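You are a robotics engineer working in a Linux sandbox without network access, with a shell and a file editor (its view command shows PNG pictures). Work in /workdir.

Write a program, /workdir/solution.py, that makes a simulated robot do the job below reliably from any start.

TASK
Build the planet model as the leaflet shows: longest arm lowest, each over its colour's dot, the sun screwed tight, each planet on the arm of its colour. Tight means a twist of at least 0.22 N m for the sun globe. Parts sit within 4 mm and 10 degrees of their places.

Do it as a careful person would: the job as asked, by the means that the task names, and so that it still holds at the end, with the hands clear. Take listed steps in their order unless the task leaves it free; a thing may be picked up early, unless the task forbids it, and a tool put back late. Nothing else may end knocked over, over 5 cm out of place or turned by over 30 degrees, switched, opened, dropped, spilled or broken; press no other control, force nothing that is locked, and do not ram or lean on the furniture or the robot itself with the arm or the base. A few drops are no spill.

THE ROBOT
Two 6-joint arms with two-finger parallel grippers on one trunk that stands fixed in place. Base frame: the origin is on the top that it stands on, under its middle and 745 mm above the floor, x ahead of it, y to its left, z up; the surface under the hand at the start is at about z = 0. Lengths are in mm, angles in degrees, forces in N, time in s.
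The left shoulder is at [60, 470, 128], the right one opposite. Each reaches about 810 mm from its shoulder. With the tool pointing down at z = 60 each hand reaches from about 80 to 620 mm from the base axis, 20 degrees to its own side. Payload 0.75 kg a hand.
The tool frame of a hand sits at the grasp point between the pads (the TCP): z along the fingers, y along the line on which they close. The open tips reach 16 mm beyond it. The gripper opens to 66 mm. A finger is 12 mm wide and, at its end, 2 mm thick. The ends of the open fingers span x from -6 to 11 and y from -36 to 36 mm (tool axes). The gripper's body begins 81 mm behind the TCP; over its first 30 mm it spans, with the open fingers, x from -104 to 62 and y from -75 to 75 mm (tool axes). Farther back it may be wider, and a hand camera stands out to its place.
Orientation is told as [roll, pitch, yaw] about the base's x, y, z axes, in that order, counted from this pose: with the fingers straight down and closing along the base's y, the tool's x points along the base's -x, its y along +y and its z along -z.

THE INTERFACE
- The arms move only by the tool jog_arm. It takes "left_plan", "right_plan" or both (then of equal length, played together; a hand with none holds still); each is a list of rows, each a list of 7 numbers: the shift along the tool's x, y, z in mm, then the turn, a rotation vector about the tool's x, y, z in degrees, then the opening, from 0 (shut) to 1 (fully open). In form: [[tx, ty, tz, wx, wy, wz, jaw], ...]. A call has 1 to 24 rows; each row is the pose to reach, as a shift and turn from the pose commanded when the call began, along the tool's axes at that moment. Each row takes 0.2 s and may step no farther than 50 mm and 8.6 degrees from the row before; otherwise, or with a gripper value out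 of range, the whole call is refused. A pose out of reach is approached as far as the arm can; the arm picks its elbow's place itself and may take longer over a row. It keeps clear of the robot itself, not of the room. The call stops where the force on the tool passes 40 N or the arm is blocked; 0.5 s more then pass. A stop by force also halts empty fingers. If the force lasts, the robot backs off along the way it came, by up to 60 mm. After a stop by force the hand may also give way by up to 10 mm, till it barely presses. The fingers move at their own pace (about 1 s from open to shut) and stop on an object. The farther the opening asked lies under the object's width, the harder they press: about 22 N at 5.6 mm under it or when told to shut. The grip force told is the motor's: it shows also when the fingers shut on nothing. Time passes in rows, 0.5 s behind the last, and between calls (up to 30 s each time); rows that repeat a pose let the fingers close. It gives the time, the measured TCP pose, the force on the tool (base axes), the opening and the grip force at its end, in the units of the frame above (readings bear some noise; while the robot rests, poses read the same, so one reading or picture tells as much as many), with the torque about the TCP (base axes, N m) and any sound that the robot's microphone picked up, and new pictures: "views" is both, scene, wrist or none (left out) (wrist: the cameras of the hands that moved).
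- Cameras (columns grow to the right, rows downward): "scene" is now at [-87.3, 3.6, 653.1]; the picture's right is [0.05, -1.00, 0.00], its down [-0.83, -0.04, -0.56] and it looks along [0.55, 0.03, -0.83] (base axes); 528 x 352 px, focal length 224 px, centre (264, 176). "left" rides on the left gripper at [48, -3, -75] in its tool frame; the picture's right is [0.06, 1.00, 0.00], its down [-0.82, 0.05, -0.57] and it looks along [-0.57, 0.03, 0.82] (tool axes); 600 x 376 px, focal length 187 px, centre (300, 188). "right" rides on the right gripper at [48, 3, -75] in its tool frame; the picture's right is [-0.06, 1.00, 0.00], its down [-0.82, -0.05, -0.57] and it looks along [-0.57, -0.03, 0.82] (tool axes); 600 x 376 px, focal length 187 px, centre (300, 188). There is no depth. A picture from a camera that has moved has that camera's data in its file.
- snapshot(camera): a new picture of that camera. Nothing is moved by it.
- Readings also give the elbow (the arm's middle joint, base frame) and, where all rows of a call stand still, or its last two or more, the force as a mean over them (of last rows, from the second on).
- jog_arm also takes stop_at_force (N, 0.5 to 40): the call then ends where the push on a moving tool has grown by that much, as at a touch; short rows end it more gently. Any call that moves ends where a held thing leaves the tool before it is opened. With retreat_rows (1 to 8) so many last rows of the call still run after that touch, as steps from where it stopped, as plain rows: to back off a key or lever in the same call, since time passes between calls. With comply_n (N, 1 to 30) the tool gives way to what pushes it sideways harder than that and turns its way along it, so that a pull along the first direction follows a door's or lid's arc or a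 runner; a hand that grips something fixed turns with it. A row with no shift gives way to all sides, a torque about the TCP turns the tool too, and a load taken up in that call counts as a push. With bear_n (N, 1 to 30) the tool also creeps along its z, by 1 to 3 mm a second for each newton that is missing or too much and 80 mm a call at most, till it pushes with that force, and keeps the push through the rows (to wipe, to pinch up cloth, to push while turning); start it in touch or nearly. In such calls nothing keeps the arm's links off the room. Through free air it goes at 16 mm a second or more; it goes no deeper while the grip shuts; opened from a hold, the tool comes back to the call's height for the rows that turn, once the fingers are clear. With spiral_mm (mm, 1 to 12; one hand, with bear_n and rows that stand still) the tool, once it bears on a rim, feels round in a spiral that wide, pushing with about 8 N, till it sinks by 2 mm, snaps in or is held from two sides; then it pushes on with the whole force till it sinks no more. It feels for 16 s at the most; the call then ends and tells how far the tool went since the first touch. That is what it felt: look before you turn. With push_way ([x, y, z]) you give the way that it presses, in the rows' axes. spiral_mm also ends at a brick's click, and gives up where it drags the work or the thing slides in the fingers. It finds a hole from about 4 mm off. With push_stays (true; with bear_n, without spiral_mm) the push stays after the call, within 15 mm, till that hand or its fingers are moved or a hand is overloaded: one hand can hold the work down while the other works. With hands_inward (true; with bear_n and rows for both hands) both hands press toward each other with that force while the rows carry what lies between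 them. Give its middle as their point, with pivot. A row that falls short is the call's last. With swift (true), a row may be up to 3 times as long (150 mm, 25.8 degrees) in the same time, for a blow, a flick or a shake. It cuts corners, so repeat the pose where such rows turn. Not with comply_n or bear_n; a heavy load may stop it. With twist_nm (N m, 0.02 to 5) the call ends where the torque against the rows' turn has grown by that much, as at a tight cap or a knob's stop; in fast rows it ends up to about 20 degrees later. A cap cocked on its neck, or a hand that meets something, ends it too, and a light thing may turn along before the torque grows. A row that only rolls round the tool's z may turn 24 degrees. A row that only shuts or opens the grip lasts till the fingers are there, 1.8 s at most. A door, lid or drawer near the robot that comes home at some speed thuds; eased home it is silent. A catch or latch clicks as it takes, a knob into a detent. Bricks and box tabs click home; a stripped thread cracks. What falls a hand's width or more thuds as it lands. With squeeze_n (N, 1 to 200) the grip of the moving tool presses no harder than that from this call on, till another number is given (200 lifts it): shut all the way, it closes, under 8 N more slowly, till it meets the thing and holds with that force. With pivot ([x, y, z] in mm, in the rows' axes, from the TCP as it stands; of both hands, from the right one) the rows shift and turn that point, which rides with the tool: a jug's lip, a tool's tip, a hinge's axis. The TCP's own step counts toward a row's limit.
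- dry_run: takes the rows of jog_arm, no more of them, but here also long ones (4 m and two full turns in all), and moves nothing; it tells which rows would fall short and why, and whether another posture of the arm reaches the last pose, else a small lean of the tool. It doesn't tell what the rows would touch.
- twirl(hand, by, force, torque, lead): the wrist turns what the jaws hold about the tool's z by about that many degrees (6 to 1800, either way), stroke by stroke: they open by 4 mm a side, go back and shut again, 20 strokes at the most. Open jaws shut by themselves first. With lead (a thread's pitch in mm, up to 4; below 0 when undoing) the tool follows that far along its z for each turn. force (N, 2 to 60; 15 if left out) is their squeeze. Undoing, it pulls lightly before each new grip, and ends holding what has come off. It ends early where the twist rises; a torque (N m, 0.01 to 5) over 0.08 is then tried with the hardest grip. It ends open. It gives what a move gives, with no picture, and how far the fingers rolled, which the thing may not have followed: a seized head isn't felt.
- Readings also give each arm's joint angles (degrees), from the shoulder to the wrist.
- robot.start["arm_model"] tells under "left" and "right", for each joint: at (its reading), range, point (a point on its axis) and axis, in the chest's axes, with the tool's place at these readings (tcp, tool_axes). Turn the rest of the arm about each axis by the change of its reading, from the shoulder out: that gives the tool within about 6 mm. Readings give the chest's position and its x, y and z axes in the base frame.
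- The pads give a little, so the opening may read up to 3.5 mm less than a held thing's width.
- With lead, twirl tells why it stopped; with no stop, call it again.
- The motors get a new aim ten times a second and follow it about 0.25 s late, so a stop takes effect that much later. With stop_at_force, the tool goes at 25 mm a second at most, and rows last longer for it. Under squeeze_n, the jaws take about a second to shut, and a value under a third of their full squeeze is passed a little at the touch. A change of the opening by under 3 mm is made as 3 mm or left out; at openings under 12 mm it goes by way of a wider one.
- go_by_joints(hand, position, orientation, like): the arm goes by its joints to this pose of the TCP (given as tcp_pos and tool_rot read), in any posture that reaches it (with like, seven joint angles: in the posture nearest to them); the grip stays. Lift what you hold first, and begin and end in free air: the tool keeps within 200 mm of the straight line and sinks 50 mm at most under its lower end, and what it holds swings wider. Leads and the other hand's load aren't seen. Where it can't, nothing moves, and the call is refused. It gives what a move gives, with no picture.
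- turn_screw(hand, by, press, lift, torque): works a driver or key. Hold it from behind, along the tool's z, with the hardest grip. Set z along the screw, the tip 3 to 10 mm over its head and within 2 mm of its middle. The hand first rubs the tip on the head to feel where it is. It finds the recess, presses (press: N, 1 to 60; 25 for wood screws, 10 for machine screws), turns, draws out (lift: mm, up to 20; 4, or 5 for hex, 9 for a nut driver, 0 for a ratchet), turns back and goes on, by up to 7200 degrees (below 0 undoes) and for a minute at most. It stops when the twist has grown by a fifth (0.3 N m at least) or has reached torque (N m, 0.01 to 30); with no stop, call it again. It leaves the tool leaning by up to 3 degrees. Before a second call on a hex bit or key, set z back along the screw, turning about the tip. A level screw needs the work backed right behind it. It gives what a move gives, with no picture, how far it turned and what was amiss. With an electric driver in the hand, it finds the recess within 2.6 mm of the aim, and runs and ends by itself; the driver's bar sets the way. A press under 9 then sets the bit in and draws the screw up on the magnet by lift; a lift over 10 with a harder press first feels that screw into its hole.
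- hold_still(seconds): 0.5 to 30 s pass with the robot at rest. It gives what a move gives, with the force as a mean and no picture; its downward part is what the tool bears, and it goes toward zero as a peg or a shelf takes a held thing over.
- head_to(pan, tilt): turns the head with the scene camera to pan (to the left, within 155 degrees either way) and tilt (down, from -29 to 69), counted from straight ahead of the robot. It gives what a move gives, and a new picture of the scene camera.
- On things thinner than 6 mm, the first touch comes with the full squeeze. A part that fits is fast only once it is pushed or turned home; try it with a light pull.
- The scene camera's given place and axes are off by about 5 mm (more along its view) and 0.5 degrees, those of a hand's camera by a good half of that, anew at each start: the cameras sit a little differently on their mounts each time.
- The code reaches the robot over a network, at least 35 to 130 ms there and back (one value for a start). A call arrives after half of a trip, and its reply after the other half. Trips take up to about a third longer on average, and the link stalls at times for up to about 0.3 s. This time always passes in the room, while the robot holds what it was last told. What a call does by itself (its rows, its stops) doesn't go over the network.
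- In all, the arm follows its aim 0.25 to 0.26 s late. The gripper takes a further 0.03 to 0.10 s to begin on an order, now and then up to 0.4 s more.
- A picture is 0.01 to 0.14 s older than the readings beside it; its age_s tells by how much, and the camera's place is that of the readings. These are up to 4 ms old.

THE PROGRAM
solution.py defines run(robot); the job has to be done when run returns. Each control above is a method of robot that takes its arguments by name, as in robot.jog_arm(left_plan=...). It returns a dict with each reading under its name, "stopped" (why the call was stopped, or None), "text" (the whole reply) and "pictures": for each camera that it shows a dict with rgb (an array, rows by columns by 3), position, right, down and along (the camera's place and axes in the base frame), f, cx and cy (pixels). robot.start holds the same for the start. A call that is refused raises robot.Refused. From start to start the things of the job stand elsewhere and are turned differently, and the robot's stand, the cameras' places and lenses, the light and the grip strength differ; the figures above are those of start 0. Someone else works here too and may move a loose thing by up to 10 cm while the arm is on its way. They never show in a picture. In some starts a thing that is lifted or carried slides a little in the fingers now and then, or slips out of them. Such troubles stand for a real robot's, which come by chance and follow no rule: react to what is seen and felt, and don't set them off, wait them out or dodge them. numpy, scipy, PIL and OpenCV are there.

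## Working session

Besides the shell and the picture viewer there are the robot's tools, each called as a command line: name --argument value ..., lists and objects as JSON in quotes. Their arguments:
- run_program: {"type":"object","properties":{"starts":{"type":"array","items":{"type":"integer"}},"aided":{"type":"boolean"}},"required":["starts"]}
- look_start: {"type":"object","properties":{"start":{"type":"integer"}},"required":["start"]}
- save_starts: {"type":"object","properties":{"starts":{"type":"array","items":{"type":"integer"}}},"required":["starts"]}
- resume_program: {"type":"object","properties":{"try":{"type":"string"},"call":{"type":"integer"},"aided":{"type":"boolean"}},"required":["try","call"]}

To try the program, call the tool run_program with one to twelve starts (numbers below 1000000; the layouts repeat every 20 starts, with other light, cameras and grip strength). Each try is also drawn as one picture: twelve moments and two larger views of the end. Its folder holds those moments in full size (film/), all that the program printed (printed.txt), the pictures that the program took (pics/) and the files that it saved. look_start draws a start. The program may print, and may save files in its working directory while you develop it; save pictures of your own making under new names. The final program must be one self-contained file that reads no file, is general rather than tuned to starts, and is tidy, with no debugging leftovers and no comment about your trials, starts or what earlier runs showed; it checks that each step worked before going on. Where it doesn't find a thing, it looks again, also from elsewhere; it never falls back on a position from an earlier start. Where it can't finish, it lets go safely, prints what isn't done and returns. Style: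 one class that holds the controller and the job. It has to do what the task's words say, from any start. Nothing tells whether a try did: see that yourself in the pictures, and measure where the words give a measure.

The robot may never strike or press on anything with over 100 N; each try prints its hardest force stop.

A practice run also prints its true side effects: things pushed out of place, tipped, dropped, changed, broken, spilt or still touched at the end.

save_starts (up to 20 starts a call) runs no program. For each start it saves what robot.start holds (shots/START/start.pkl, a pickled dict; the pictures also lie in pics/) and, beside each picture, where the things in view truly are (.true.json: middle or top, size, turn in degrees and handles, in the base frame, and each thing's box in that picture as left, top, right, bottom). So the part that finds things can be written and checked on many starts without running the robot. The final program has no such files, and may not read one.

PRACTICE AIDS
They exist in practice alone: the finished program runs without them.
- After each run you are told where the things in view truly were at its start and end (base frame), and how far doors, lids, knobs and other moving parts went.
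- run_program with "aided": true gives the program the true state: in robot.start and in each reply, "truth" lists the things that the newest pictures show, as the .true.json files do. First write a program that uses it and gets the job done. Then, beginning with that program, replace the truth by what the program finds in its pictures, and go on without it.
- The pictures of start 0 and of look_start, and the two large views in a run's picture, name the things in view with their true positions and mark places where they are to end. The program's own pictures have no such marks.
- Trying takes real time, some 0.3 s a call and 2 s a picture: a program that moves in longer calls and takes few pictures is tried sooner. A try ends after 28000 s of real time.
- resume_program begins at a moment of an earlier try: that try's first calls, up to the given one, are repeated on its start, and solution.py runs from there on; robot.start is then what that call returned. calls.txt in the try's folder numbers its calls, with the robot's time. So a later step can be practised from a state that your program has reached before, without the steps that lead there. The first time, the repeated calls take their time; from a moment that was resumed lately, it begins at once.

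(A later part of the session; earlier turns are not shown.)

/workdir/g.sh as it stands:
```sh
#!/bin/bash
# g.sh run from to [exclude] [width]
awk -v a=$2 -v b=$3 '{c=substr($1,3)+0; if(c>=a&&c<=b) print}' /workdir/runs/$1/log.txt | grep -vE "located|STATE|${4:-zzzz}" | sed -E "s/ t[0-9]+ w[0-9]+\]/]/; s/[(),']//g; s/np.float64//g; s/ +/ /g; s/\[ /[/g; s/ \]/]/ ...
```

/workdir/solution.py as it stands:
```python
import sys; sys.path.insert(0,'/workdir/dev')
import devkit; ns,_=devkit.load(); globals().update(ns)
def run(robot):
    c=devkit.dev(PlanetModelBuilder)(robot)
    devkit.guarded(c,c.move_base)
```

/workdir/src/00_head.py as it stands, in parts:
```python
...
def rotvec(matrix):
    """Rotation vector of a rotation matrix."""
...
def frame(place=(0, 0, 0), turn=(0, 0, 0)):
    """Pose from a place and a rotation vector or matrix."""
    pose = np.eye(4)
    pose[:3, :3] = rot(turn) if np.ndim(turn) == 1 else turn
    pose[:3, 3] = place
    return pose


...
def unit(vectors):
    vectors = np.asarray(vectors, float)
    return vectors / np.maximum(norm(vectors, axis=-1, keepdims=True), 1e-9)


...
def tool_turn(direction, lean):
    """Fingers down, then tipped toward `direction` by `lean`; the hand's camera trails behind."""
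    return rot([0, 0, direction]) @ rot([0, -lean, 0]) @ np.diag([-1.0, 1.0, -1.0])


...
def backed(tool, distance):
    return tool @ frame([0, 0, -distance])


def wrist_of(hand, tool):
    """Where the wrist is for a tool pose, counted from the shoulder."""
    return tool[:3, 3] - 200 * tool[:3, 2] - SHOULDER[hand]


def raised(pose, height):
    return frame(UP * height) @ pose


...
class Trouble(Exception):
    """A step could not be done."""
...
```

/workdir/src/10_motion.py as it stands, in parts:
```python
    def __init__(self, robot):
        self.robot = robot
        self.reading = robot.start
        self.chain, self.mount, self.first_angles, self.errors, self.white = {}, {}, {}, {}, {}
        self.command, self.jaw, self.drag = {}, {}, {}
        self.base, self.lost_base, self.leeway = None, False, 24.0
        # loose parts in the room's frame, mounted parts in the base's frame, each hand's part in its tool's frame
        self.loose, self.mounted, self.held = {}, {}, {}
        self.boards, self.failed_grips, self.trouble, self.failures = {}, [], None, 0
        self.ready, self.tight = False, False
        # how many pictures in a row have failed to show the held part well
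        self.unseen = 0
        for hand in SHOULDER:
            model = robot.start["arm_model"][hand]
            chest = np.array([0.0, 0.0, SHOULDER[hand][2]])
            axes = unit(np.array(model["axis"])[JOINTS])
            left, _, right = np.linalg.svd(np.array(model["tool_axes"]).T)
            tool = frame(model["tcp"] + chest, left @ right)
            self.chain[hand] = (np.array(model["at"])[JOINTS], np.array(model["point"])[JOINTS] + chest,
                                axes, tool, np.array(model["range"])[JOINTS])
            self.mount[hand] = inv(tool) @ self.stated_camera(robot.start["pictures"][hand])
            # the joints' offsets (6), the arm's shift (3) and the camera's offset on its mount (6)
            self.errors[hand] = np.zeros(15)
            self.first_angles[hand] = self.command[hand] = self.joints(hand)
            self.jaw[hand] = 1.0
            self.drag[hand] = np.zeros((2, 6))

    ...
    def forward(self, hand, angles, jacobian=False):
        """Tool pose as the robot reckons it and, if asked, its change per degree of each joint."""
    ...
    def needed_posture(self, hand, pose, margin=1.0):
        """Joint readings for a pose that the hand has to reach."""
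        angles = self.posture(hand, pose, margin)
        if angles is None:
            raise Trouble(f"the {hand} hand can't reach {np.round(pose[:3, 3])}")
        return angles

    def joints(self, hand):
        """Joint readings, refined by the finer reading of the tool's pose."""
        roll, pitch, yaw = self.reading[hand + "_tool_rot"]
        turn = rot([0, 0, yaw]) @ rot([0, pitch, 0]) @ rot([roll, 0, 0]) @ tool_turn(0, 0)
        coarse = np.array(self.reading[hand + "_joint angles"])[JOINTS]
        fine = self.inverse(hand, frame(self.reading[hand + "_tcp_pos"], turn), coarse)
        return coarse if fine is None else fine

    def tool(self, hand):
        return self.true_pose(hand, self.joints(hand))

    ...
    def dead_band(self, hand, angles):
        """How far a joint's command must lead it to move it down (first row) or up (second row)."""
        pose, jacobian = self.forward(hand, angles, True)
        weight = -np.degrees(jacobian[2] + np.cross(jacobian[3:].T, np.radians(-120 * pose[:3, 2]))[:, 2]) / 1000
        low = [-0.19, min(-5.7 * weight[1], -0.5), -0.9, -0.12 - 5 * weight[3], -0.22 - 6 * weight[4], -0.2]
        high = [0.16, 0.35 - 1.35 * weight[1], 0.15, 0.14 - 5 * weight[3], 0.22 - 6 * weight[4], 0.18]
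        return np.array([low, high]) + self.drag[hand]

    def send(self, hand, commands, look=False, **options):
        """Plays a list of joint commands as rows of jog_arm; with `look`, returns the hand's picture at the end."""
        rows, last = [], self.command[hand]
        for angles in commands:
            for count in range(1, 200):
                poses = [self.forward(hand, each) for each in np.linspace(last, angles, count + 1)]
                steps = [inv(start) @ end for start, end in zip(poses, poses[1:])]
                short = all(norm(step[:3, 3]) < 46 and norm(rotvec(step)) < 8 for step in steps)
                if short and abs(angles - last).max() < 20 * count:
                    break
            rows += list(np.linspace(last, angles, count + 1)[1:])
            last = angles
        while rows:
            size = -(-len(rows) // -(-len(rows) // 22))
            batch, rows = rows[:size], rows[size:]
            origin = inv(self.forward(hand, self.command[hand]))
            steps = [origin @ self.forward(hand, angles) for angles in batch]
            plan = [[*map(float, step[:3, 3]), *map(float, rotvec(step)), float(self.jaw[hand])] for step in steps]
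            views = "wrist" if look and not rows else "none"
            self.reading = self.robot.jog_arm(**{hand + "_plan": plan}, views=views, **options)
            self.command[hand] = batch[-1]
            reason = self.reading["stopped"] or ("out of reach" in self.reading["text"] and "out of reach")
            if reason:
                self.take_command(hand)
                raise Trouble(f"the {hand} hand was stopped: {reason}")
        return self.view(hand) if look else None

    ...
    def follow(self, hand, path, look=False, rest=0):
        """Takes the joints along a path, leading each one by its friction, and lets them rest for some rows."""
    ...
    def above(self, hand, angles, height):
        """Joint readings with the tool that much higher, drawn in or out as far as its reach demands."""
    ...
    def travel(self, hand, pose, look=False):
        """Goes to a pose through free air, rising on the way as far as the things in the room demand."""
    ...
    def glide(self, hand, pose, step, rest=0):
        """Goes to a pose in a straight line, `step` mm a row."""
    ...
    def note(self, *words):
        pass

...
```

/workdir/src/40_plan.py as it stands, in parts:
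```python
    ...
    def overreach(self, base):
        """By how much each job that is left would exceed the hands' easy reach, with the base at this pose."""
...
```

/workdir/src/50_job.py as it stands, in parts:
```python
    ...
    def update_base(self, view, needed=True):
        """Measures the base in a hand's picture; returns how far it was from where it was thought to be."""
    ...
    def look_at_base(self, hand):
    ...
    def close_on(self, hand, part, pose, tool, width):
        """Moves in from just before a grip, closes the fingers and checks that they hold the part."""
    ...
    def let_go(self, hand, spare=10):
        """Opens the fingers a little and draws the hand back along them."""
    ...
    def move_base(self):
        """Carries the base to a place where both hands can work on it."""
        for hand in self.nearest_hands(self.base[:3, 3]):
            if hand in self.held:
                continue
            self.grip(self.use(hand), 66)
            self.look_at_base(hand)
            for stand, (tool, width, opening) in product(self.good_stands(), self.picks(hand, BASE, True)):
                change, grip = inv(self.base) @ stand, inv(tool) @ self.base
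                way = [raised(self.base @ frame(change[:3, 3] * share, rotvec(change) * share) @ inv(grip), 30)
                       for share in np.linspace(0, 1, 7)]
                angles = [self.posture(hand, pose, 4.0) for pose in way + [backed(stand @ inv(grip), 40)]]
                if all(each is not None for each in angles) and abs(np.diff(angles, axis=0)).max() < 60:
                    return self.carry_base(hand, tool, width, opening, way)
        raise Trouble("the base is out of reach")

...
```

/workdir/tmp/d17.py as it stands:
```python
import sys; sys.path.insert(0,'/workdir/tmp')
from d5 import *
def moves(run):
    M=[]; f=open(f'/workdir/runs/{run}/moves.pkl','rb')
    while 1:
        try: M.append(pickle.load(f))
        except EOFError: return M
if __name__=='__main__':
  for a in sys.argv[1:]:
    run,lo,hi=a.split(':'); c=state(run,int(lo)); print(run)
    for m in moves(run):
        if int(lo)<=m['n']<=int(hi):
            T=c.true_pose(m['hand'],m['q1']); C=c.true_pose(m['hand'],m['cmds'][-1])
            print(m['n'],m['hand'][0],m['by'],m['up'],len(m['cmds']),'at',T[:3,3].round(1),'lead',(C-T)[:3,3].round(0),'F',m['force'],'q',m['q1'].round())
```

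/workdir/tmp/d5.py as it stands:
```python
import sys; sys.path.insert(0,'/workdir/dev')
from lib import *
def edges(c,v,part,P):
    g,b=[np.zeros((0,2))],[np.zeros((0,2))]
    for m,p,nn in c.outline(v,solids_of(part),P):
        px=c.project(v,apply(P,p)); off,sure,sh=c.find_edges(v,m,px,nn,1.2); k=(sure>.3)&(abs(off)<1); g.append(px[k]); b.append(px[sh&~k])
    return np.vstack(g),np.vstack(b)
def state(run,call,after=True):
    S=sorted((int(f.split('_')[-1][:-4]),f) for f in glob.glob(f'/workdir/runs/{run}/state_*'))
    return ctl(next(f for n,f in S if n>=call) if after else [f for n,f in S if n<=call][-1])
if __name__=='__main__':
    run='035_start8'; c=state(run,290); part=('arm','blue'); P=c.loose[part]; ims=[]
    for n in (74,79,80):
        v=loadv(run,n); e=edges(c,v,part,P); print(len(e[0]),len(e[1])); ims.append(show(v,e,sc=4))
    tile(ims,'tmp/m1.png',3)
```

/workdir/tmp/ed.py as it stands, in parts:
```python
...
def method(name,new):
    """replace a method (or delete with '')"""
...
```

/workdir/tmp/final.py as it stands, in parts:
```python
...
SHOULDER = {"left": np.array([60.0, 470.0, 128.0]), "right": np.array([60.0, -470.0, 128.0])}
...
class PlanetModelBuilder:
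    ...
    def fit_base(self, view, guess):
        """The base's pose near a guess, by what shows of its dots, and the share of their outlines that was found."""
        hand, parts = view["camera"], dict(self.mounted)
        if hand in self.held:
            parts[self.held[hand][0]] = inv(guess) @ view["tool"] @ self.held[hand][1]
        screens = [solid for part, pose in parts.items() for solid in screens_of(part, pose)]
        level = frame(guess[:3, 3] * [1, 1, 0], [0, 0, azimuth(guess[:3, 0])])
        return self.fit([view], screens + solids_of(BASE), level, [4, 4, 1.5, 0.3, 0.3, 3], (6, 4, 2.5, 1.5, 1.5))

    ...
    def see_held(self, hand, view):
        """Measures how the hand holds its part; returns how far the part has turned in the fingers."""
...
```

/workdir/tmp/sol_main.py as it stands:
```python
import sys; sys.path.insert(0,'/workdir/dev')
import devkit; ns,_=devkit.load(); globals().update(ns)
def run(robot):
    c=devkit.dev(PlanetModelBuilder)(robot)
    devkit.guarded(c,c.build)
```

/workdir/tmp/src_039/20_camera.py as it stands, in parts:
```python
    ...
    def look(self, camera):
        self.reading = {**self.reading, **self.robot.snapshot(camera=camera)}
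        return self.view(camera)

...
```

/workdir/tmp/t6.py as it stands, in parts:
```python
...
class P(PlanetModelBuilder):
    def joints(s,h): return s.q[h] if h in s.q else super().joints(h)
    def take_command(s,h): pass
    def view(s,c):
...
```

resume_program --try "039_start25" --call 38 --aided true

```text
start 25: the program ran to its end; ended at 158 s after 21 calls; force stops 0; side effects: none; picture: runs/042_start25/film.png
truly, at the start (base frame, mm): planet model base middle [266.0, 121.0, 60.0], turned -116.0 degrees; purple planet arm middle [277.0, 426.0, 55.0], turned -2.0 degrees; neptune globe middle [440.0, -215.0, 29.0], turned 180.0 degrees; teal planet arm middle [274.0, 542.0, 50.0], turned -2.0 degrees; uranus globe middle [146.0, -215.0, 20.0], turned -24.0 degrees; yellow planet arm middle [258.0, 369.0, 44.0], turned -2.0 degrees; saturn globe middle [340.0, -215.0, 33.0], turned 180.0 degrees; orange planet arm middle [255.0, 485.0, 39.0], turned -2.0 degrees; jupiter globe middle [428.0, -86.0, 26.0], turned -2.0 degrees; red planet arm middle [421.0, 478.0, 33.0], turned 178.0 degrees; mars globe middle [144.0, -293.0, 15.0], turned -41.0 degrees; blue planet arm middle [395.0, 361.0, 28.0], turned -19.0 degrees; earth globe middle [340.0, -295.0, 27.0], turned 180.0 degrees; white planet arm middle [437.0, 535.0, 22.0], turned 178.0 degrees; venus globe middle [215.0, -314.0, 25.0], turned -129.0 degrees; grey planet arm middle [438.0, 419.0, 17.0], turned 178.0 degrees
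truly, at the end (base frame, mm): planet model base middle [270.0, 21.0, 60.0], turned 157.0 degrees; purple planet arm middle [277.0, 426.0, 55.0], turned -2.0 degrees; neptune globe middle [440.0, -215.0, 29.0], turned 180.0 degrees; teal planet arm middle [274.0, 542.0, 50.0], turned -2.0 degrees; uranus globe middle [146.0, -215.0, 20.0], turned -24.0 degrees; yellow planet arm middle [258.0, 369.0, 44.0], turned -2.0 degrees; saturn globe middle [340.0, -215.0, 33.0], turned 180.0 degrees; orange planet arm middle [255.0, 485.0, 39.0], turned -2.0 degrees; jupiter globe middle [428.0, -86.0, 26.0], turned -2.0 degrees; red planet arm middle [421.0, 478.0, 33.0], turned 178.0 degrees; mars globe middle [144.0, -293.0, 15.0], turned -41.0 degrees; blue planet arm middle [395.0, 361.0, 28.0], turned -19.0 degrees; earth globe middle [340.0, -295.0, 27.0], turned 180.0 degrees; white planet arm middle [437.0, 535.0, 22.0], turned 178.0 degrees; venus globe middle [215.0, -314.0, 25.0], turned -129.0 degrees; grey planet arm middle [438.0, 419.0, 17.0], turned 178.0 degrees
resumed (np.float64(0.0), '/workdir/runs/039_start25/state_38.pkl')
```

```bash
cd /workdir; ./g.sh 041_start27 0 999; ./g.sh 042_start25 0 999; python tmp/d17.py 041_start27:48:58 042_start25:50:62 | cut -c1-130
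```

```text
[c41 v30] base 0.95 [312.61 -6.48 -0.1] 157.73 0.1
[c43 v31] base 0.94 [312.07 -7.16 0.16] 157.64 0.22
[c48 v31] at grip [-0.39 -0.34 -0.07]
[c49 v31] gripped base dark 11.9 12 33.0
[c51 v31] base lifted 4.13 [307.95 -12.4 16.29] [0. 5.71 11.21 16.51 21.59 26.46 31.1]
[c53 v31] base carried [270.22 8.91 17.19] [-2.2 -5.8 -12.1]
[c55 v31] base slid [261.59 -15.26 -1.53] [8.7 19.9 -2.8]
[c59 v32] base 0.95 [261.27 -16.19 -0.86] 148.45 0.08
[c40 v30] base 0.95 [261.28 121.81 -0.41] -116.61 0.07
[c42 v31] base 0.93 [260.91 122.44 -0.07] -116.66 0.05
[c48 v31] at grip [-0.3 0.31 -0.45]
[c49 v31] gripped base dark 11.8 12 28.3
[c51 v31] base lifted 0.52 [258.73 127.52 15.81] [0. 0. 0. 0. 0. 0. 0.]
[c53 v31] base carried [267.46 24.1 28.01] [-3.9 18.6 0.0]
[c59 v32] base 0.95 [264.76 21.85 -0.67] 157.07 0.12Traceback (most recent call last):
  File "/workdir/tmp/d17.py", line 10, in <module>
    run,lo,hi=a.split(':'); c=state(run,int(lo)); print(run)
                              ~~~~~^^^^^^^^^^^^^
  File "/workdir/tmp/d5.py", line 10, in state
    return ctl(next(f for n,f in S if n>=call) if after else [f for n,f in S if n<=call][-1])
               ~~~~^^^^^^^^^^^^^^^^^^^^^^^^^^^
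StopIteration
```

View /workdir/runs/042_start25/film.png

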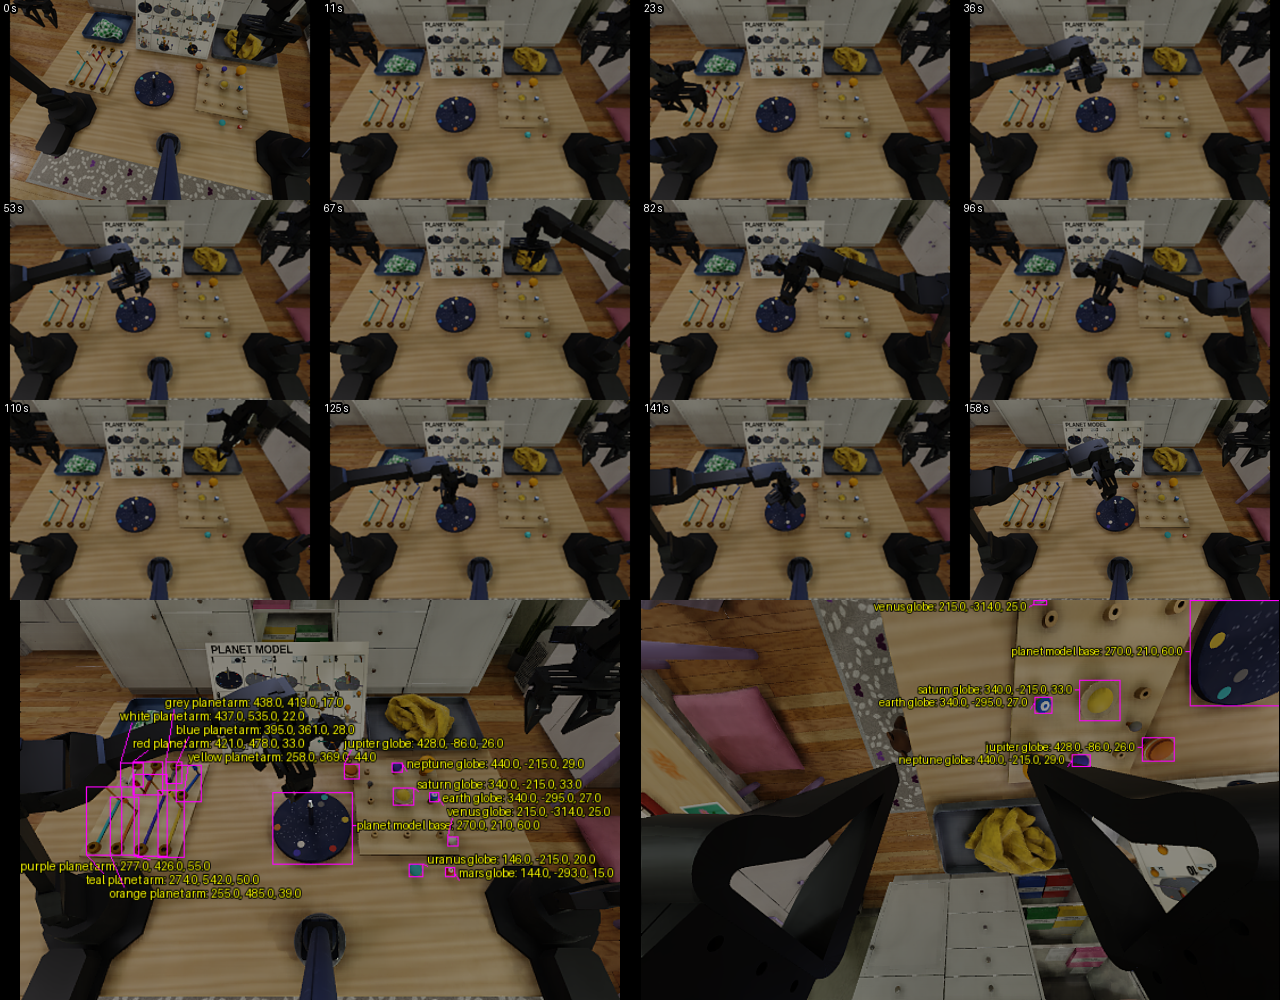

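```bash
cd /workdir; sed -i 's/c=state(run,int(lo)); print(run)/c=state(run if glob.glob(f"runs\/{run}\/state_*") else "039"+run[3:],int(lo),False); print(run)/' tmp/d17.py; python tmp/d17.py 041_start27:48:58 042_start25:48:62 | cut -c1-140; sed -n '12,18p' runs/042_start25/texts.txt | cut -c1-300
```

```text
041_start27
48 r settle close_on 1 at [309.8 -11.   85.5] lead [0. 0. 3.] F [-1.0, -2.7, 2.2] q [62. 26. 82.  1. 56. -4.]
49 r close_on carry_base 2 at [309.9 -11.   85.4] lead [0. 0. 3.] F [-0.2, 1.1, 3.8] q [62. 26. 82.  1. 56. -3.]
50 r carry_base move_base 9 at [310.6 -15.1  97.3] lead [ 3.  7. 49.] F [-1.3, -3.2, -19.5] q [61. 26. 79.  1. 61. -4.]
51 r carry_base move_base 5 at [307.5 -13.1 101.7] lead [ 3.  6. 49.] F [2.7, 3.1, -17.6] q [62. 26. 78.  1. 62. -3.]
53 r carry_base move_base 28 at [268.4   7.9 102.6] lead [ 2.  5. 26.] F [-2.2, -5.8, -12.1] q [68. 26. 78. -4. 62. 15.]
54 r carry_base move_base 11 at [270.1   6.7  83.7] lead [2. 2. 4.] F [-0.4, 0.9, 12.4] q [68. 27. 82. -4. 57. 15.]
55 r glide carry_base 15 at [258.7 -18.6  83.8] lead [-1. -1. 22.] F [8.7, 19.9, -2.8] q [68. 21. 91. -4. 53. 15.]
56 r let_go carry_base 2 at [258.6 -20.6  84.8] lead [-0.  1. 21.] F [5.5, 14.2, -1.7] q [68. 21. 91. -5. 53. 16.]
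57 r glide let_go 10 at [252.1 -28.4 123.5] lead [ 1.  3. 27.] F [0.3, 0.6, -6.0] q [69. 17. 89. -4. 58. 16.]
58 r carry_base move_base 2 at [251.1 -27.9 125. ] lead [ 2.  3. 25.] F [2.0, 5.6, -3.7] q [69. 16. 89. -5. 58. 16.]
042_start25
48 l glide close_on 7 at [260.5 122.8  85.5] lead [ 1. -0.  1.] F [-0.3, -2.0, 4.5] q [ 61.  14. 100.  -2.  64. -26.]
49 l close_on carry_base 2 at [260.5 122.9  83.6] lead [ 1. -0.  3.] F [-4.2, 5.9, 0.1] q [ 61.  14. 100.  -2.  64. -26.]
50 l carry_base move_base 9 at [260.1 124.9 101. ] lead [ 3. -6. 35.] F [1.8, -3.5, -20.7] q [ 61.  14.  97.  -2.  69. -26.]
51 l carry_base move_base 5 at [259.7 124.8 101.3] lead [ 2. -7. 35.] F [1.6, -2.5, -19.6] q [ 61.  14.  97.  -2.  70. -26.]
53 l carry_base move_base 28 at [267.3  23.1 113.6] lead [ -8. -10.  10.] F [-3.9, 18.6, 0.0] q [  66.   30.   68.   -3.   80. -119.]
54 l carry_base move_base 11 at [268.9  22.  101.9] lead [-10.  -7. -14.] F [0.6, 9.0, 21.4] q [  66.   30.   72.   -3.   76. -119.]
55 l let_go carry_base 2 at [259.5  16.6  84.5] lead [-1. -1.  3.] F [1.3, -1.8, 4.6] q [  67.   31.   72.   -3.   75. -119.]
56 l glide let_go 10 at [258.5  16.5 129. ] lead [ 1. -2. 25.] F [0.0, 0.1, -5.9] q [  67.   29.   67.   -2.   81. -119.]
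57 l carry_base move_base 2 at [258.7  16.  132.5] lead [ 1. -1. 21.] F [1.4, -3.8, -3.1] q [  67.   29.   67.   -2.   82. -119.]
59 l travel look_at 23 at [254.4  63.2 192.1] lead [-1.  4. 19.] F [5.7, -10.6, 0.2] q [65. 22. 66. -2. 94.  0.]
50 jog_arm left joints allow a turn about the tool's z of: [150.0, -200.0]
51 jog_arm left joints allow a turn about the tool's z of: [150.0, -200.0]
52 jog_arm left joints allow a turn about the tool's z of: [100.0, -240.0]
53 jog_arm left joints allow a turn about the tool's z of: [50.0, -290.0]
54 jog_arm left joints allow a turn about the tool's z of: [50.0, -290.0]
55 jog_arm left joints allow a turn about the tool's z of: [50.0, -290.0]
56 jog_arm left joints allow a turn about the tool's z of: [50.0, -290.0]
```

```bash
cd /workdir; cat > tmp/e3.py <<'E'
import sys; sys.path.insert(0,'/workdir/tmp'); from ed import *
method('carry_base','''
    def shift_base(self, hand, tool, width, opening, way):
        """Takes hold of the base and brings it to the end of a way: carried if it has to turn, otherwise slid."""
        before = self.base
        self.travel(hand, backed(tool, 45))
        if self.update_base(self.look(hand)) > 8:
            raise Trouble("the base has been moved")
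        self.grip(hand, opening)
        self.close_on(hand, BASE, self.base, self.base @ inv(before) @ tool, width)
        self.tight = False
        if norm(rotvec(inv(way[0]) @ way[-1])) > 12:
            self.carry_base(hand, way)
        goal = raised(way[-1], self.tool(hand)[2, 3] - way[-1][2, 3])
        if norm((goal - self.tool(hand))[:3, 3]) > 5:
            self.glide(hand, goal, 3, rest=2)
            self.note("base slid", (self.tool(hand) @ self.held[hand][1])[:3, 3], self.reading[hand + "_force"])
        self.let_go(hand, 16)
        self.grip(hand, 66)
        self.look_at_base(hand)
        self.leeway = np.clip(self.overreach(self.base).max() + 5, 24, self.leeway + 10)

    def carry_base(self, hand, way):
        """Lifts the held base just clear of the table, follows a way of tool poses and sets it down.

        The shoulder can't rise under that weight, so the way is kept from leading toward it.
        """
        grip, wrists = self.held[hand][1], np.array([wrist_of(hand, pose) * [1, 1, 0] for pose in way])
        shifts = unit(wrists) * np.maximum.accumulate(norm(wrists, axis=1))[:, None] - wrists
        way = [frame(shift) @ pose for shift, pose in zip(shifts, way)]
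        self.follow(hand, np.linspace(self.joints(hand), self.needed_posture(hand, way[0]), 6)[1:], rest=2)
        more = np.clip(16 - (self.tool(hand) @ grip)[2, 3], 0, 20)
        path = [self.above(hand, self.needed_posture(hand, pose), more) for pose in way]
        self.follow(hand, np.linspace(self.joints(hand), path[0], 4)[1:])
        self.note("base lifted", more, (self.tool(hand) @ grip)[:3, 3], norm(shifts, axis=1))
        self.follow(hand, np.vstack([np.linspace(start, end, 5)[1:] for start, end in zip(path, path[1:])]), rest=2)
        self.note("base carried", (self.tool(hand) @ grip)[:3, 3], self.reading[hand + "_force"])
        self.follow(hand, np.linspace(path[-1], self.needed_posture(hand, raised(way[-1], -30), 0.0), 8)[1:], rest=2)
''')
sub(50,'return self.carry_base(hand, tool, width, opening, way)','return self.shift_base(hand, tool, width, opening, way)')
sub(50,'"""Carries the base to a place','"""Brings the base to a place')
E
python tmp/e3.py; ./g.sh 039_start33 253 292 "base 0|aim" 150;  python tmp/d17.py 039_start33:268:276 | cut -c1-140; grep -E "^27[0-6] " runs/039_start33/texts.txt | cut -c1-260
```

```text
[c268 v64] pick arm teal [213.05 467.08 7.83] [212.39 467.31 7.64] [212.64 467.17 8.13] 0.91 1.64
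[c276 v64] TROUBLE the left hand was stopped: stopped in row 3 left hand: the force on the tool passed its limit at 48 N the readings are from after t
039_start33
269 l pick fetch 2 at [225.5 472.3  61.5] lead [-6.  2. 12.] F [8.4, 0.1, -1.3] q [ -4. -18. 143.   3.  68.  22.]
270 l glide close_on 6 at [223.7 468.9  40.9] lead [-6.  2. 10.] F [6.9, -1.2, 2.3] q [ -3. -16. 146.   4.  63.  23.]
271 l settle close_on 3 at [223.3 469.   38.5] lead [-7.  1. 12.] F [7.3, -0.7, -2.7] q [ -3. -15. 146.   4.  62.  23.]
272 l settle close_on 3 at [222.  468.5  38.3] lead [-6.  2. 13.] F [8.8, 0.1, -2.6] q [ -3. -15. 147.   4.  62.  22.]
273 l settle close_on 3 at [217.3 468.8  37.3] lead [-1.  2. 15.] F [0.4, 0.4, -8.4] q [ -3. -14. 146.   4.  64.  23.]
274 l glide close_on 7 at [221.2 467.9  23.3] lead [-6.  1.  6.] F [2.9, 0.2, 24.2] q [ -3. -13. 149.   5.  58.  21.]
270 jog_arm left joints allow a turn about the tool's z of: [190.0, -150.0] / stops so far: 4, the hardest at 40 N
271 jog_arm left joints allow a turn about the tool's z of: [190.0, -150.0] / stops so far: 4, the hardest at 40 N
272 jog_arm left joints allow a turn about the tool's z of: [190.0, -150.0] / stops so far: 4, the hardest at 40 N
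273 jog_arm left joints allow a turn about the tool's z of: [190.0, -150.0] / stops so far: 4, the hardest at 40 N
274 jog_arm left joints allow a turn about the tool's z of: [190.0, -150.0] / stops so far: 4, the hardest at 40 N
275 jog_arm left joints allow a turn about the tool's z of: [190.0, -150.0] / stops so far: 5, the hardest at 48 N / stopped in row 3 (left hand): the force on the tool passed its limit at 48 N (the readings are from after the stop); the commanded pose is now 
276 go_by_joints stops so far: 5, the hardest at 48 N
```

```bash
cd /workdir; cat > tmp/d24.py <<'E'
import sys; sys.path.insert(0,'/workdir/tmp')
from d17 import *
import collections
R=[];F=[]
for d in sorted(glob.glob('/workdir/runs/03[4-9]*/moves.pkl')):
    run=d.split('/')[-2]; S=glob.glob(d.replace('moves.pkl','state_*'))
    if not S: continue
    c=ctl(S[0]); c.drag={h:np.zeros((2,6)) for h in SHOULDER}
    for m in moves(run):
        if m['up']=='close_on' and m['force'][2]>13: F.append((run,m['n'],m['by'],m['force'][2],int(m['q1'][1]),int(m['q1'][2])))
        if m['by'] in('travel','settle','glide') and m['up'] in('pick','close_on','look_at','survey','let_go','park') and m['held'] is None and abs(m['force'][2])<11:
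            lo,hi=c.dead_band(m['hand'],m['q1']); cm=np.vstack([m['c0'],m['cmds']])
            for j in (1,2):
                dq=m['q1'][j]-m['q0'][j]; dc=np.diff(cm[:,j]); dc=dc[abs(dc)>1e-6][-5:]
                if abs(dq)>0.3 and len(dc) and (np.sign(dc)==np.sign(dq)).all():
                    R.append((j,dq>0,m['q1'][1],m['q1'][2],m['cmds'][-1][j]-m['q1'][j],(hi if dq>0 else lo)[j]))
print(*F,sep='\n'); R=np.array(R,float)
for j in (1,2):
  for up in (0,1):
    out=[]
    for a in range(60,160,15):
        k=(R[:,0]==j)&(R[:,1]==up)&(R[:,3]>=a)&(R[:,3]<a+15)
        if k.sum()>2: out.append(f"{a}: {np.median(R[k,5]):.2f}{np.median(R[k,4]-R[k,5]):+.2f}±{np.std(R[k,4]-R[k,5]):.2f}({k.sum()})")
    print(j,up,*out)
E
python tmp/d24.py
```

```text
('039_start23', 464, 'glide', 16.2, 25, 81)
('039_start23', 479, 'glide', 22.6, 17, 93)
('039_start30', 138, 'settle', 15.7, -4, 141)
('039_start30', 139, 'settle', 17.3, -4, 141)
('039_start33', 274, 'glide', 24.2, -13, 148)
1 0 60: -2.90+0.25±0.19(262) 75: -2.63+0.20±0.17(134) 90: -1.94+0.15±0.20(585) 105: -1.66+0.17±0.18(230) 120: -1.36+0.09±0.22(269) 135: -1.11+0.03±0.35(261) 150: -0.94+0.04±0.23(71)
1 1 60: -0.25-0.00±0.22(230) 75: -0.28+0.04±0.23(203) 90: -0.21+0.01±0.22(546) 105: -0.12+0.04±0.21(334) 120: -0.07+0.04±0.28(245) 135: 0.04+0.07±0.18(369) 150: 0.12+0.11±0.24(192)
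2 0 60: -0.90+0.13±0.33(352) 75: -0.90+0.13±0.28(169) 90: -0.90+0.18±0.25(257) 105: -0.90+0.17±0.19(256) 120: -0.90+0.16±0.17(98) 135: -0.90+0.20±0.24(65) 150: -0.90+0.29±0.12(6)
2 1 60: 0.15-0.15±0.28(108) 75: 0.15-0.08±0.33(133) 90: 0.15-0.08±0.23(769) 105: 0.15-0.09±0.19(342) 120: 0.15-0.08±0.17(378) 135: 0.15-0.05±0.16(545) 150: 0.15-0.04±0.17(196)
```

```bash
cd /workdir; cat > tmp/d25.py <<'E'
import sys; sys.path.insert(0,'/workdir/tmp')
from d17 import *
import re
for d in sorted(glob.glob('/workdir/runs/%s/moves.pkl'%sys.argv[1])):
    run=d.split('/')[-2]; S=glob.glob(d.replace('moves.pkl','state_*'))
    if not S: continue
    c=ctl(S[0]); last={}; st=[(int(l.split()[0]),re.search(r'hand\): (.{22})',l)[1]) for l in open(d.replace('moves.pkl','texts.txt')) if 'stopped in' in l]
    for m in moves(run):
        h=m['hand']
        if h in last:
            ss=[s for n,s in st if last[h]['n']+3<n<m['n']]
            if ss: print(run,h,last[h]['n'],m['n'],(c.forward(h,m['q0'])-c.forward(h,last[h]['q1']))[:3,3].round(1),ss)
        last[h]=m
E
python tmp/d25.py '03[4-9]*' | cut -c1-170
```

```text
035_start1 right 58 490 [-0.8 -0.1  0.3] ['the held thing left th']
035_start1 left 489 1156 [-0.3  0.3 -0.2] ['the torque grew by the']
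035_start10 right 38 458 [-0.  -0.4  0.2] ['the held thing left th']
035_start10 left 457 1340 [-0.6  0.2 -0.4] ['the torque grew by the']
035_start16 right 38 62 [-0.4 -0.7  0. ] ['the held thing left th']
035_start18 right 38 435 [-0.3 -0.6 -0.1] ['the held thing left th']
035_start18 left 434 1061 [-0.7  0.2 -0.3] ['the torque grew by the']
035_start3 left 422 970 [-1.3  0.6  0.1] ['the torque grew by the']
035_start6 left 429 1158 [-0.6  0.3  0.3] ['the torque grew by the']
035_start7 left 527 3613 [-0.3  0.3 -0.3] ['the torque grew by the']
035_start8 left 434 1067 [-0.3  0.4 -0.4] ['the torque grew by the']
035_start9 left 472 1464 [-0.5  0.5 -0.2] ['the torque grew by the']
036_start0 left 369 975 [-0.3  0.4  0.2] ['the torque grew by the']
036_start11 left 548 923 [ 0.   0.1 -0.1] ['the torque grew by the']
036_start12 left 422 935 [-0.2  0.6 -0.1] ['the torque grew by the']
036_start13 left 415 947 [-0.5  0.2  0.1] ['the torque grew by the']
036_start14 left 486 967 [-0.2  0.3 -0.3] ['the torque grew by the']
036_start17 left 449 932 [-0.9  0.2  0.5] ['the torque grew by the']
036_start19 left 416 951 [-0.3  0.7 -0.4] ['the torque grew by the']
036_start22 right 59 481 [-1.  -0.5 -0.2] ['the held thing left th']
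036_start22 left 480 1088 [-0.3  0.3 -0.1] ['the torque grew by the']
036_start36 left 435 1012 [-0.4  0.1  0.3] ['the torque grew by the']
036_start4 left 489 1009 [-0.3  0.2 -0.3] ['the torque grew by the']
036_start5 left 519 997 [ 0.1  0.7 -0.2] ['the torque grew by the']
039_start20 left 420 984 [ 0.   0.5 -0.1] ['the torque grew by the']
039_start21 left 406 817 [-0.3  0.2 -0.3] ['the torque grew by the']
039_start23 right 38 511 [-0.3 -0.7 -0.1] ['the held thing left th', 'the held thing left th', 'the held thing left th']
039_start24 left 476 1049 [-0.3  0.2  0.3] ['the torque grew by the']
039_start25 right 38 549 [-0.8 -0.3  1. ] ['the force on the tool ', 'the held thing left th']
039_start25 left 548 1035 [0.  0.7 0. ] ['the torque grew by the']
039_start26 left 388 1056 [-0.4  0.2 -0.1] ['the torque grew by the']
039_start27 left 22 101 [-0.2 -0.  -0.1] ['the force on the tool ', 'the force on the tool ']
039_start27 left 503 1041 [-0.3  0.3 -0.3] ['the torque grew by the']
039_start28 left 408 881 [ 0.   0.1 -0.4] ['the torque grew by the']
039_start29 left 454 1020 [-0.3  0.2 -0. ] ['the torque grew by the']
039_start30 left 477 1068 [-0.2  0.6 -0.4] ['the torque grew by the']
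039_start33 right 39 107 [-0.2  0.1 -0.2] ['the held thing left th']
039_start33 left 106 131 [0.  0.4 0.2] ['the force on the tool ']
039_start33 left 132 154 [0.  0.4 0.2] ['the force on the tool ']
039_start33 left 155 175 [0.  0.4 0.2] ['the force on the tool ']
039_start33 left 176 198 [0.  0.4 0.2] ['the force on the tool ']
039_start33 right 197 616 [-0.3  0.2 -0.7] ['the force on the tool ']
039_start33 left 615 1256 [-0.4  0.3 -0.1] ['the torque grew by the']
039_start35 left 435 938 [-0.3  0.3 -0.1] ['the torque grew by the']
```

```bash
cd /workdir; cat > tmp/d26.py <<'E'
import sys; sys.path.insert(0,'/workdir/tmp')
from d17 import *
import re
# per stretch between stops / absolute orders: how far the leads are off the model
for d in sorted(glob.glob('/workdir/runs/%s/moves.pkl'%sys.argv[1])):
    run=d.split('/')[-2]; S=glob.glob(d.replace('moves.pkl','state_*'))
    if not S: continue
    c=ctl(S[0]); c.drag={h:np.zeros((2,6)) for h in SHOULDER}
    ev=[(int(l.split()[0]),'G' if 'go_by' in l else 'S'+re.search(r'\((\w)\w+ hand',l)[1]) for l in open(d.replace('moves.pkl','texts.txt')) if 'stopped in' in l or ' go_by' in l]
    D={}
    for m in moves(run):
        if m['by'] in('travel','settle','glide') and m['held']!=BASE and abs(m['force'][2])<11:
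            lo,hi=c.dead_band(m['hand'],m['q1']); cm=np.vstack([m['c0'],m['cmds']]); e=[x for x in ev if x[0]<m['n']][-1]
            for j in (1,2,4):
                dq=m['q1'][j]-m['q0'][j]; dc=np.diff(cm[:,j]); dc=dc[abs(dc)>1e-6][-5:]
                if abs(dq)>0.2 and len(dc) and (np.sign(dc)==np.sign(dq)).all():
                    D.setdefault((e,m['hand'][0]),{1:[],2:[],4:[]})[j].append(m['cmds'][-1][j]-m['q1'][j]-(hi if dq>0 else lo)[j])
    print(run[-2:],[f'{n}{s}' for n,s in ev[2:]],*[f"| {e[0]}{h} "+' '.join(f"{np.median(v[j]):.1f}" for j in v) for (e,h),v in D.items() if min(map(len,v.values()))>4])
E
python tmp/d26.py '039*' | tr -d "',"
```

```text
20 [500G 521Sr 522G] | 2l 0.1 -0.0 0.1 | 2r 0.1 0.1 0.0 | 522r 0.0 0.1 0.0
21 [496Sr 497G] | 2l 0.1 -0.0 -0.1 | 2r 0.1 0.0 -0.0 | 497r 0.1 -0.0 0.1
23 [241Sl 242G 245G 402G 425Sl 426G 429G 439G 455G 466G 481G 502Sl 503G 522G] | 2l 0.0 0.0 -0.0 | 2r 0.1 0.0 -0.1 | 245l 0.1 0.1 -0.1 | 402l 0.1 -0.0 -0.0 | 439l 0.2 -0.1 0.0 | 481l 0.2 -0.3 0.2 | 522l 0.1 -0.0 0.1 | 522r -0.5 0.0 0.2
24 [560Sr 561G] | 2l -0.0 0.1 -0.0 | 2r 0.1 -0.1 0.0 | 561r 0.1 0.0 0.1
25 [56Sl 57G 61G 420Sl 421G 424G 646Sr 647G] | 2l 0.1 -0.0 0.1 | 2r -0.0 -0.0 0.0 | 61l 0.1 0.0 -0.1 | 424l 0.1 -0.1 0.1 | 424r -0.8 0.4 -0.3 | 647r 0.0 -0.1 0.2
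26 [540Sr 541G 932G] | 2l 0.0 0.0 -0.0 | 2r 0.0 0.0 -0.0 | 541r 0.1 -0.1 0.1 | 932r 0.1 0.0 0.1
27 [51Sr 52G 56G 70Sr 71G 75G 590Sr 591G 817G 819G] | 2l 0.1 0.2 -0.1 | 2r 0.1 -0.1 0.1 | 75r 0.0 -0.0 0.1 | 75l -0.8 1.0 -0.3 | 591r -0.0 0.1 0.1 | 819r 0.1 0.0 0.2
28 [323G 500Sr 501G] | 2l 0.1 0.1 -0.1 | 2r 0.1 -0.0 0.1 | 323l 0.2 -0.0 0.1 | 323r 0.1 -0.2 0.2 | 501r 0.1 0.1 0.1
29 [541Sr 542G] | 2l 0.1 0.0 0.0 | 2r 0.1 -0.1 0.1 | 542r 0.1 -0.1 0.0
30 [77G 571Sr 572G] | 2l 0.1 -0.1 0.2 | 2r 0.1 0.1 -0.0 | 77l -0.1 0.2 -0.1 | 77r 0.1 -0.0 0.1 | 572r 0.1 -0.1 0.2
33 [75Sl 76G 79G 103G 123Sr 124G 129G 146Sr 147G 152G 167Sr 168G 173G 190Sr 191G 196G 275Sl 276G 279G 713Sr 714G 911G 1243G 1363G 1497G 1523G] | 2l 0.1 -0.0 -0.0 | 2r 0.1 -0.1 0.1 | 196l -1.7 1.6 -0.5 | 279l 0.0 0.0 0.0 | 279r -0.6 -0.0 0.3 | 714r 0.1 0.1 0.0 | 911r 0.2 -0.1 0.1 | 1243r 0.0 -0.0 -0.1 | 1243l -0.7 0.5 -0.2 | 1363l 0.1 0.1 -0.1 | 1363r 0.1 -0.1 0.1 | 1497r 0.0 -0.1 0.1 | 1523l -0.0 0.1 0.0 | 1523r 0.0 0.1 -0.0
35 [525Sr 526G] | 2l 0.1 -0.0 0.0 | 2r 0.1 -0.1 0.0 | 526r 0.1 0.1 0.1
```

```bash
cd /workdir; cat > tmp/e4.py <<'E'
import sys; sys.path.insert(0,'/workdir/tmp'); from ed import *
method('take_command','''
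    def take_command(self):
        """Gives both hands an absolute order to stay where they are, so that their commands are known exactly."""
        for hand in SHOULDER:
            angles = self.joints(hand)
            angles = angles + self.dead_band(hand, angles).mean(0)
            pose = self.forward(hand, angles)
            turn = Rotation.from_matrix(pose[:3, :3] @ tool_turn(0, 0)).as_euler("xyz", degrees=True)
            with suppress(self.robot.Refused):
                self.reading = self.robot.go_by_joints(hand=hand, position=pose[:3, 3].tolist(),
                                                       orientation=turn.tolist(), like=np.insert(angles, 2, 0).tolist())
            self.command[hand] = angles
''')
sub(10,'self.take_command(hand)','self.take_command()')
sub(80,'''        for hand in SHOULDER:
            self.take_command(hand)
''','''        self.take_command()
''')
sub(80,'''                self.take_command(hand)
''','')
E
python tmp/e4.py; grep -n "take_command" src/*.py; sed -i 's/def take_command(s,h)/def take_command(s)/' tmp/t6.py; grep -c -i "refus" runs/03[4-9]*/calls.txt | grep -v ":0"; grep -h " go_by" runs/03[4-9]*/texts.txt | cut -d' ' -f2- | sed -E 's/[0-9.]+/N/g' | sort | uniq -c | cut -c1-200; python dev/build.py; (timeout 500 python tmp/t6.py 039_start24 > tmp/o1.txt 2>&1 & timeout 500 python tmp/t6.py 039_start30 > tmp/o2.txt 2>&1; wait); cat tmp/o1.txt tmp/o2.txt
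```

```text
src/10_motion.py:138:                self.take_command()
src/10_motion.py:142:    def take_command(self):
src/80_main.py:7:        self.take_command()
    248 go_by_joints 
     28 go_by_joints stops so far: N, the hardest at N N
2126 lines; longest 120 over 130: 0
39:True:0.0 57:False the fingers can't get down to the purple arm:60.5 90:True:0.0 97:True:0.0 110:True:0.0 137:True:8.0 161:True:0.0 181:True:0.0 201:True:0.0 230:False the fingers can't get down to the orange arm:22.5 256:True:0.0 310:True:0.0 327:True:0.0 347:True:0.0 363:True:0.0 381:True:0.0 397:True:0.0 420:True:2.0 434:True:0.0 475:True:0.0 492:True:0.0 503:end:213.3 584:True:0.0 600:True:0.0 615:True:0.0 632:True:0.0 702:True:0.0 715:True:0.0 730:True:0.0 747:True:0.0 793:True:0.0 808:True:0.0 865:True:0.0 882:True:0.0 934:False the fingers can't get down to the teal globe:42.3 968:True:0.0 1004:True:0.0 1020:True:0.0 1044:end:0.0 1048:end:0.0 1050:end:0.0
38:True:0.0 58:True:0.0 72:False the base has been moved:0.0 75:True:28.8 102:True:0.0 123:True:86.5 143:True:0.0 150:True:0.0 169:True:0.0 186:True:0.0 199:True:0.0 237:True:0.0 258:True:0.0 296:True:0.0 311:True:0.0 340:True:0.0 358:True:0.0 396:True:0.0 415:True:0.0 436:True:0.0 453:True:0.0 475:True:0.0 493:True:0.0 512:True:194.7 596:True:0.0 614:True:0.0 660:True:0.0 677:True:0.0 699:True:0.0 717:True:0.0 733:False the fingers can't get down to the red globe:39.1 770:True:0.0 805:True:0.0 823:True:0.0 863:True:0.0 882:True:0.0 924:True:0.0 944:True:0.0 1003:True:0.0 1019:True:0.0 1063:end:0.0 1067:end:0.0 1069:end:0.0
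```

```bash
cd /workdir; python - <<'E'
import sys; sys.path.insert(0,'/workdir/tmp'); from ed import *
sub(80,'''            if hand in self.held:
                self.see_held(hand, self.look(hand))
''','''            if hand in self.held:
                self.see_held(hand, self.look(hand))
        self.take_command()
''')
E
python dev/build.py && cp tmp/final.py solution.py; df -h /workdir | tail -1; du -sh runs
```

```text
2127 lines; longest 120 over 130: 0
/dev/vda        252G  8.5G   73G  11% /
6.8G	runs
```

run_program --starts '[43,53]' --aided false

```text
start 43: the program ran to its end; ended at 1550 s after 891 calls; force stops 0; side effects: none; picture: runs/043_start43/film.png
truly, at the start (base frame, mm): planet model base middle [282.0, 113.0, 60.0], turned 89.0 degrees; purple planet arm middle [285.0, 346.0, 55.0], turned 0.0 degrees; neptune globe middle [331.0, -331.0, 27.0], turned 70.0 degrees; teal planet arm middle [277.0, 462.0, 50.0], turned 0.0 degrees; uranus globe middle [274.0, -167.0, 28.0], turned -123.0 degrees; yellow planet arm middle [118.0, 299.0, 36.0], turned 122.0 degrees; saturn globe middle [340.0, -265.0, 33.0], turned 180.0 degrees; orange planet arm middle [261.0, 404.0, 39.0], turned 0.0 degrees; jupiter globe middle [427.0, -215.0, 34.0], turned -77.0 degrees; red planet arm middle [427.0, 404.0, 33.0], turned 180.0 degrees; mars globe middle [174.0, -301.0, 15.0], turned 3.0 degrees; blue planet arm middle [476.0, 258.0, 29.0], turned 122.0 degrees; earth globe middle [376.0, -199.0, 25.0], turned -87.0 degrees; white planet arm middle [440.0, 462.0, 22.0], turned 180.0 degrees; venus globe middle [274.0, -260.0, 25.0], turned -114.0 degrees; grey planet arm middle [447.0, 346.0, 17.0], turned 180.0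 degrees
truly, at the end (base frame, mm): planet model base middle [237.0, -12.0, 60.0], turned 30.0 degrees; purple planet arm middle [302.0, 25.0, 65.0], turned 30.0 degrees; neptune globe middle [372.0, 66.0, 121.0], turned 146.0 degrees; teal planet arm middle [179.0, -45.0, 71.0], turned -150.0 degrees; uranus globe middle [115.0, -82.0, 121.0], turned -94.0 degrees; yellow planet arm middle [186.0, 18.0, 76.0], turned 149.0 degrees; saturn globe middle [130.0, 51.0, 124.0], turned -113.0 degrees; orange planet arm middle [281.0, -38.0, 82.0], turned -30.0 degrees; jupiter globe middle [330.0, -66.0, 127.0], turned -49.0 degrees; red planet arm middle [237.0, 31.0, 87.0], turned 90.0 degrees; mars globe middle [237.0, 80.0, 116.0], turned 30.0 degrees; blue planet arm middle [236.0, -48.0, 92.0], turned -90.0 degrees; earth globe middle [236.0, -91.0, 118.0], turned -43.0 degrees; white planet arm middle [263.0, 2.0, 98.0], turned 29.0 degrees; venus globe middle [294.0, 20.0, 118.0], turned 2.0 degrees; grey planet arm middle [216.0, -23.0, 103.0], turned -151.0 degrees
The planet model is built.

start 53: the program ran to its end; ended at 1431 s after 888 calls; force stops 0; side effects: none; picture: runs/043_start53/film.png
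truly, at the start (base frame, mm): planet model base middle [245.0, 75.0, 60.0], turned 168.0 degrees; purple planet arm middle [277.0, 344.0, 55.0], turned -3.0 degrees; neptune globe middle [383.0, -236.0, 27.0], turned -149.0 degrees; teal planet arm middle [275.0, 461.0, 50.0], turned -3.0 degrees; uranus globe middle [208.0, -375.0, 28.0], turned 55.0 degrees; yellow planet arm middle [258.0, 287.0, 44.0], turned -3.0 degrees; saturn globe middle [324.0, -132.0, 17.0], turned 170.0 degrees; orange planet arm middle [256.0, 404.0, 39.0], turned -3.0 degrees; jupiter globe middle [471.0, -194.0, 34.0], turned 154.0 degrees; red planet arm middle [422.0, 395.0, 33.0], turned 177.0 degrees; mars globe middle [245.0, -225.0, 23.0], turned 36.0 degrees; blue planet arm middle [414.0, 255.0, 28.0], turned -39.0 degrees; earth globe middle [340.0, -345.0, 27.0], turned 180.0 degrees; white planet arm middle [438.0, 452.0, 22.0], turned 177.0 degrees; venus globe middle [196.0, -184.0, 25.0], turned -159.0 degrees; grey planet arm middle [439.0, 336.0, 17.0], turned 177.0 degrees
truly, at the end (base frame, mm): planet model base middle [258.0, -15.0, 60.0], turned 145.0 degrees; purple planet arm middle [198.0, 29.0, 65.0], turned 144.0 degrees; neptune globe middle [132.0, 77.0, 121.0], turned -77.0 degrees; teal planet arm middle [313.0, -54.0, 71.0], turned -35.0 degrees; uranus globe middle [372.0, -95.0, 121.0], turned 7.0 degrees; yellow planet arm middle [252.0, -74.0, 76.0], turned -95.0 degrees; saturn globe middle [247.0, -139.0, 124.0], turned 84.0 degrees; orange planet arm middle [262.0, 35.0, 82.0], turned 85.0 degrees; jupiter globe middle [267.0, 92.0, 127.0], turned 176.0 degrees; red planet arm middle [219.0, -34.0, 87.0], turned -155.0 degrees; mars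 globe middle [174.0, -55.0, 116.0], turned 47.0 degrees; blue planet arm middle [291.0, 0.0, 92.0], turned 25.0 degrees; earth globe middle [329.0, 18.0, 118.0], turned -120.0 degrees; white planet arm middle [234.0, 2.0, 98.0], turned 145.0 degrees; venus globe middle [204.0, 23.0, 118.0], turned -172.0 degrees; grey planet arm middle [277.0, -29.0, 103.0], turned -36.0 degrees
The planet model is built.
```

```bash
cd /workdir; cp tmp/final.py tmp/final_043.py; cp tmp/sol_main.py solution.py
```

```text
(no output)
```

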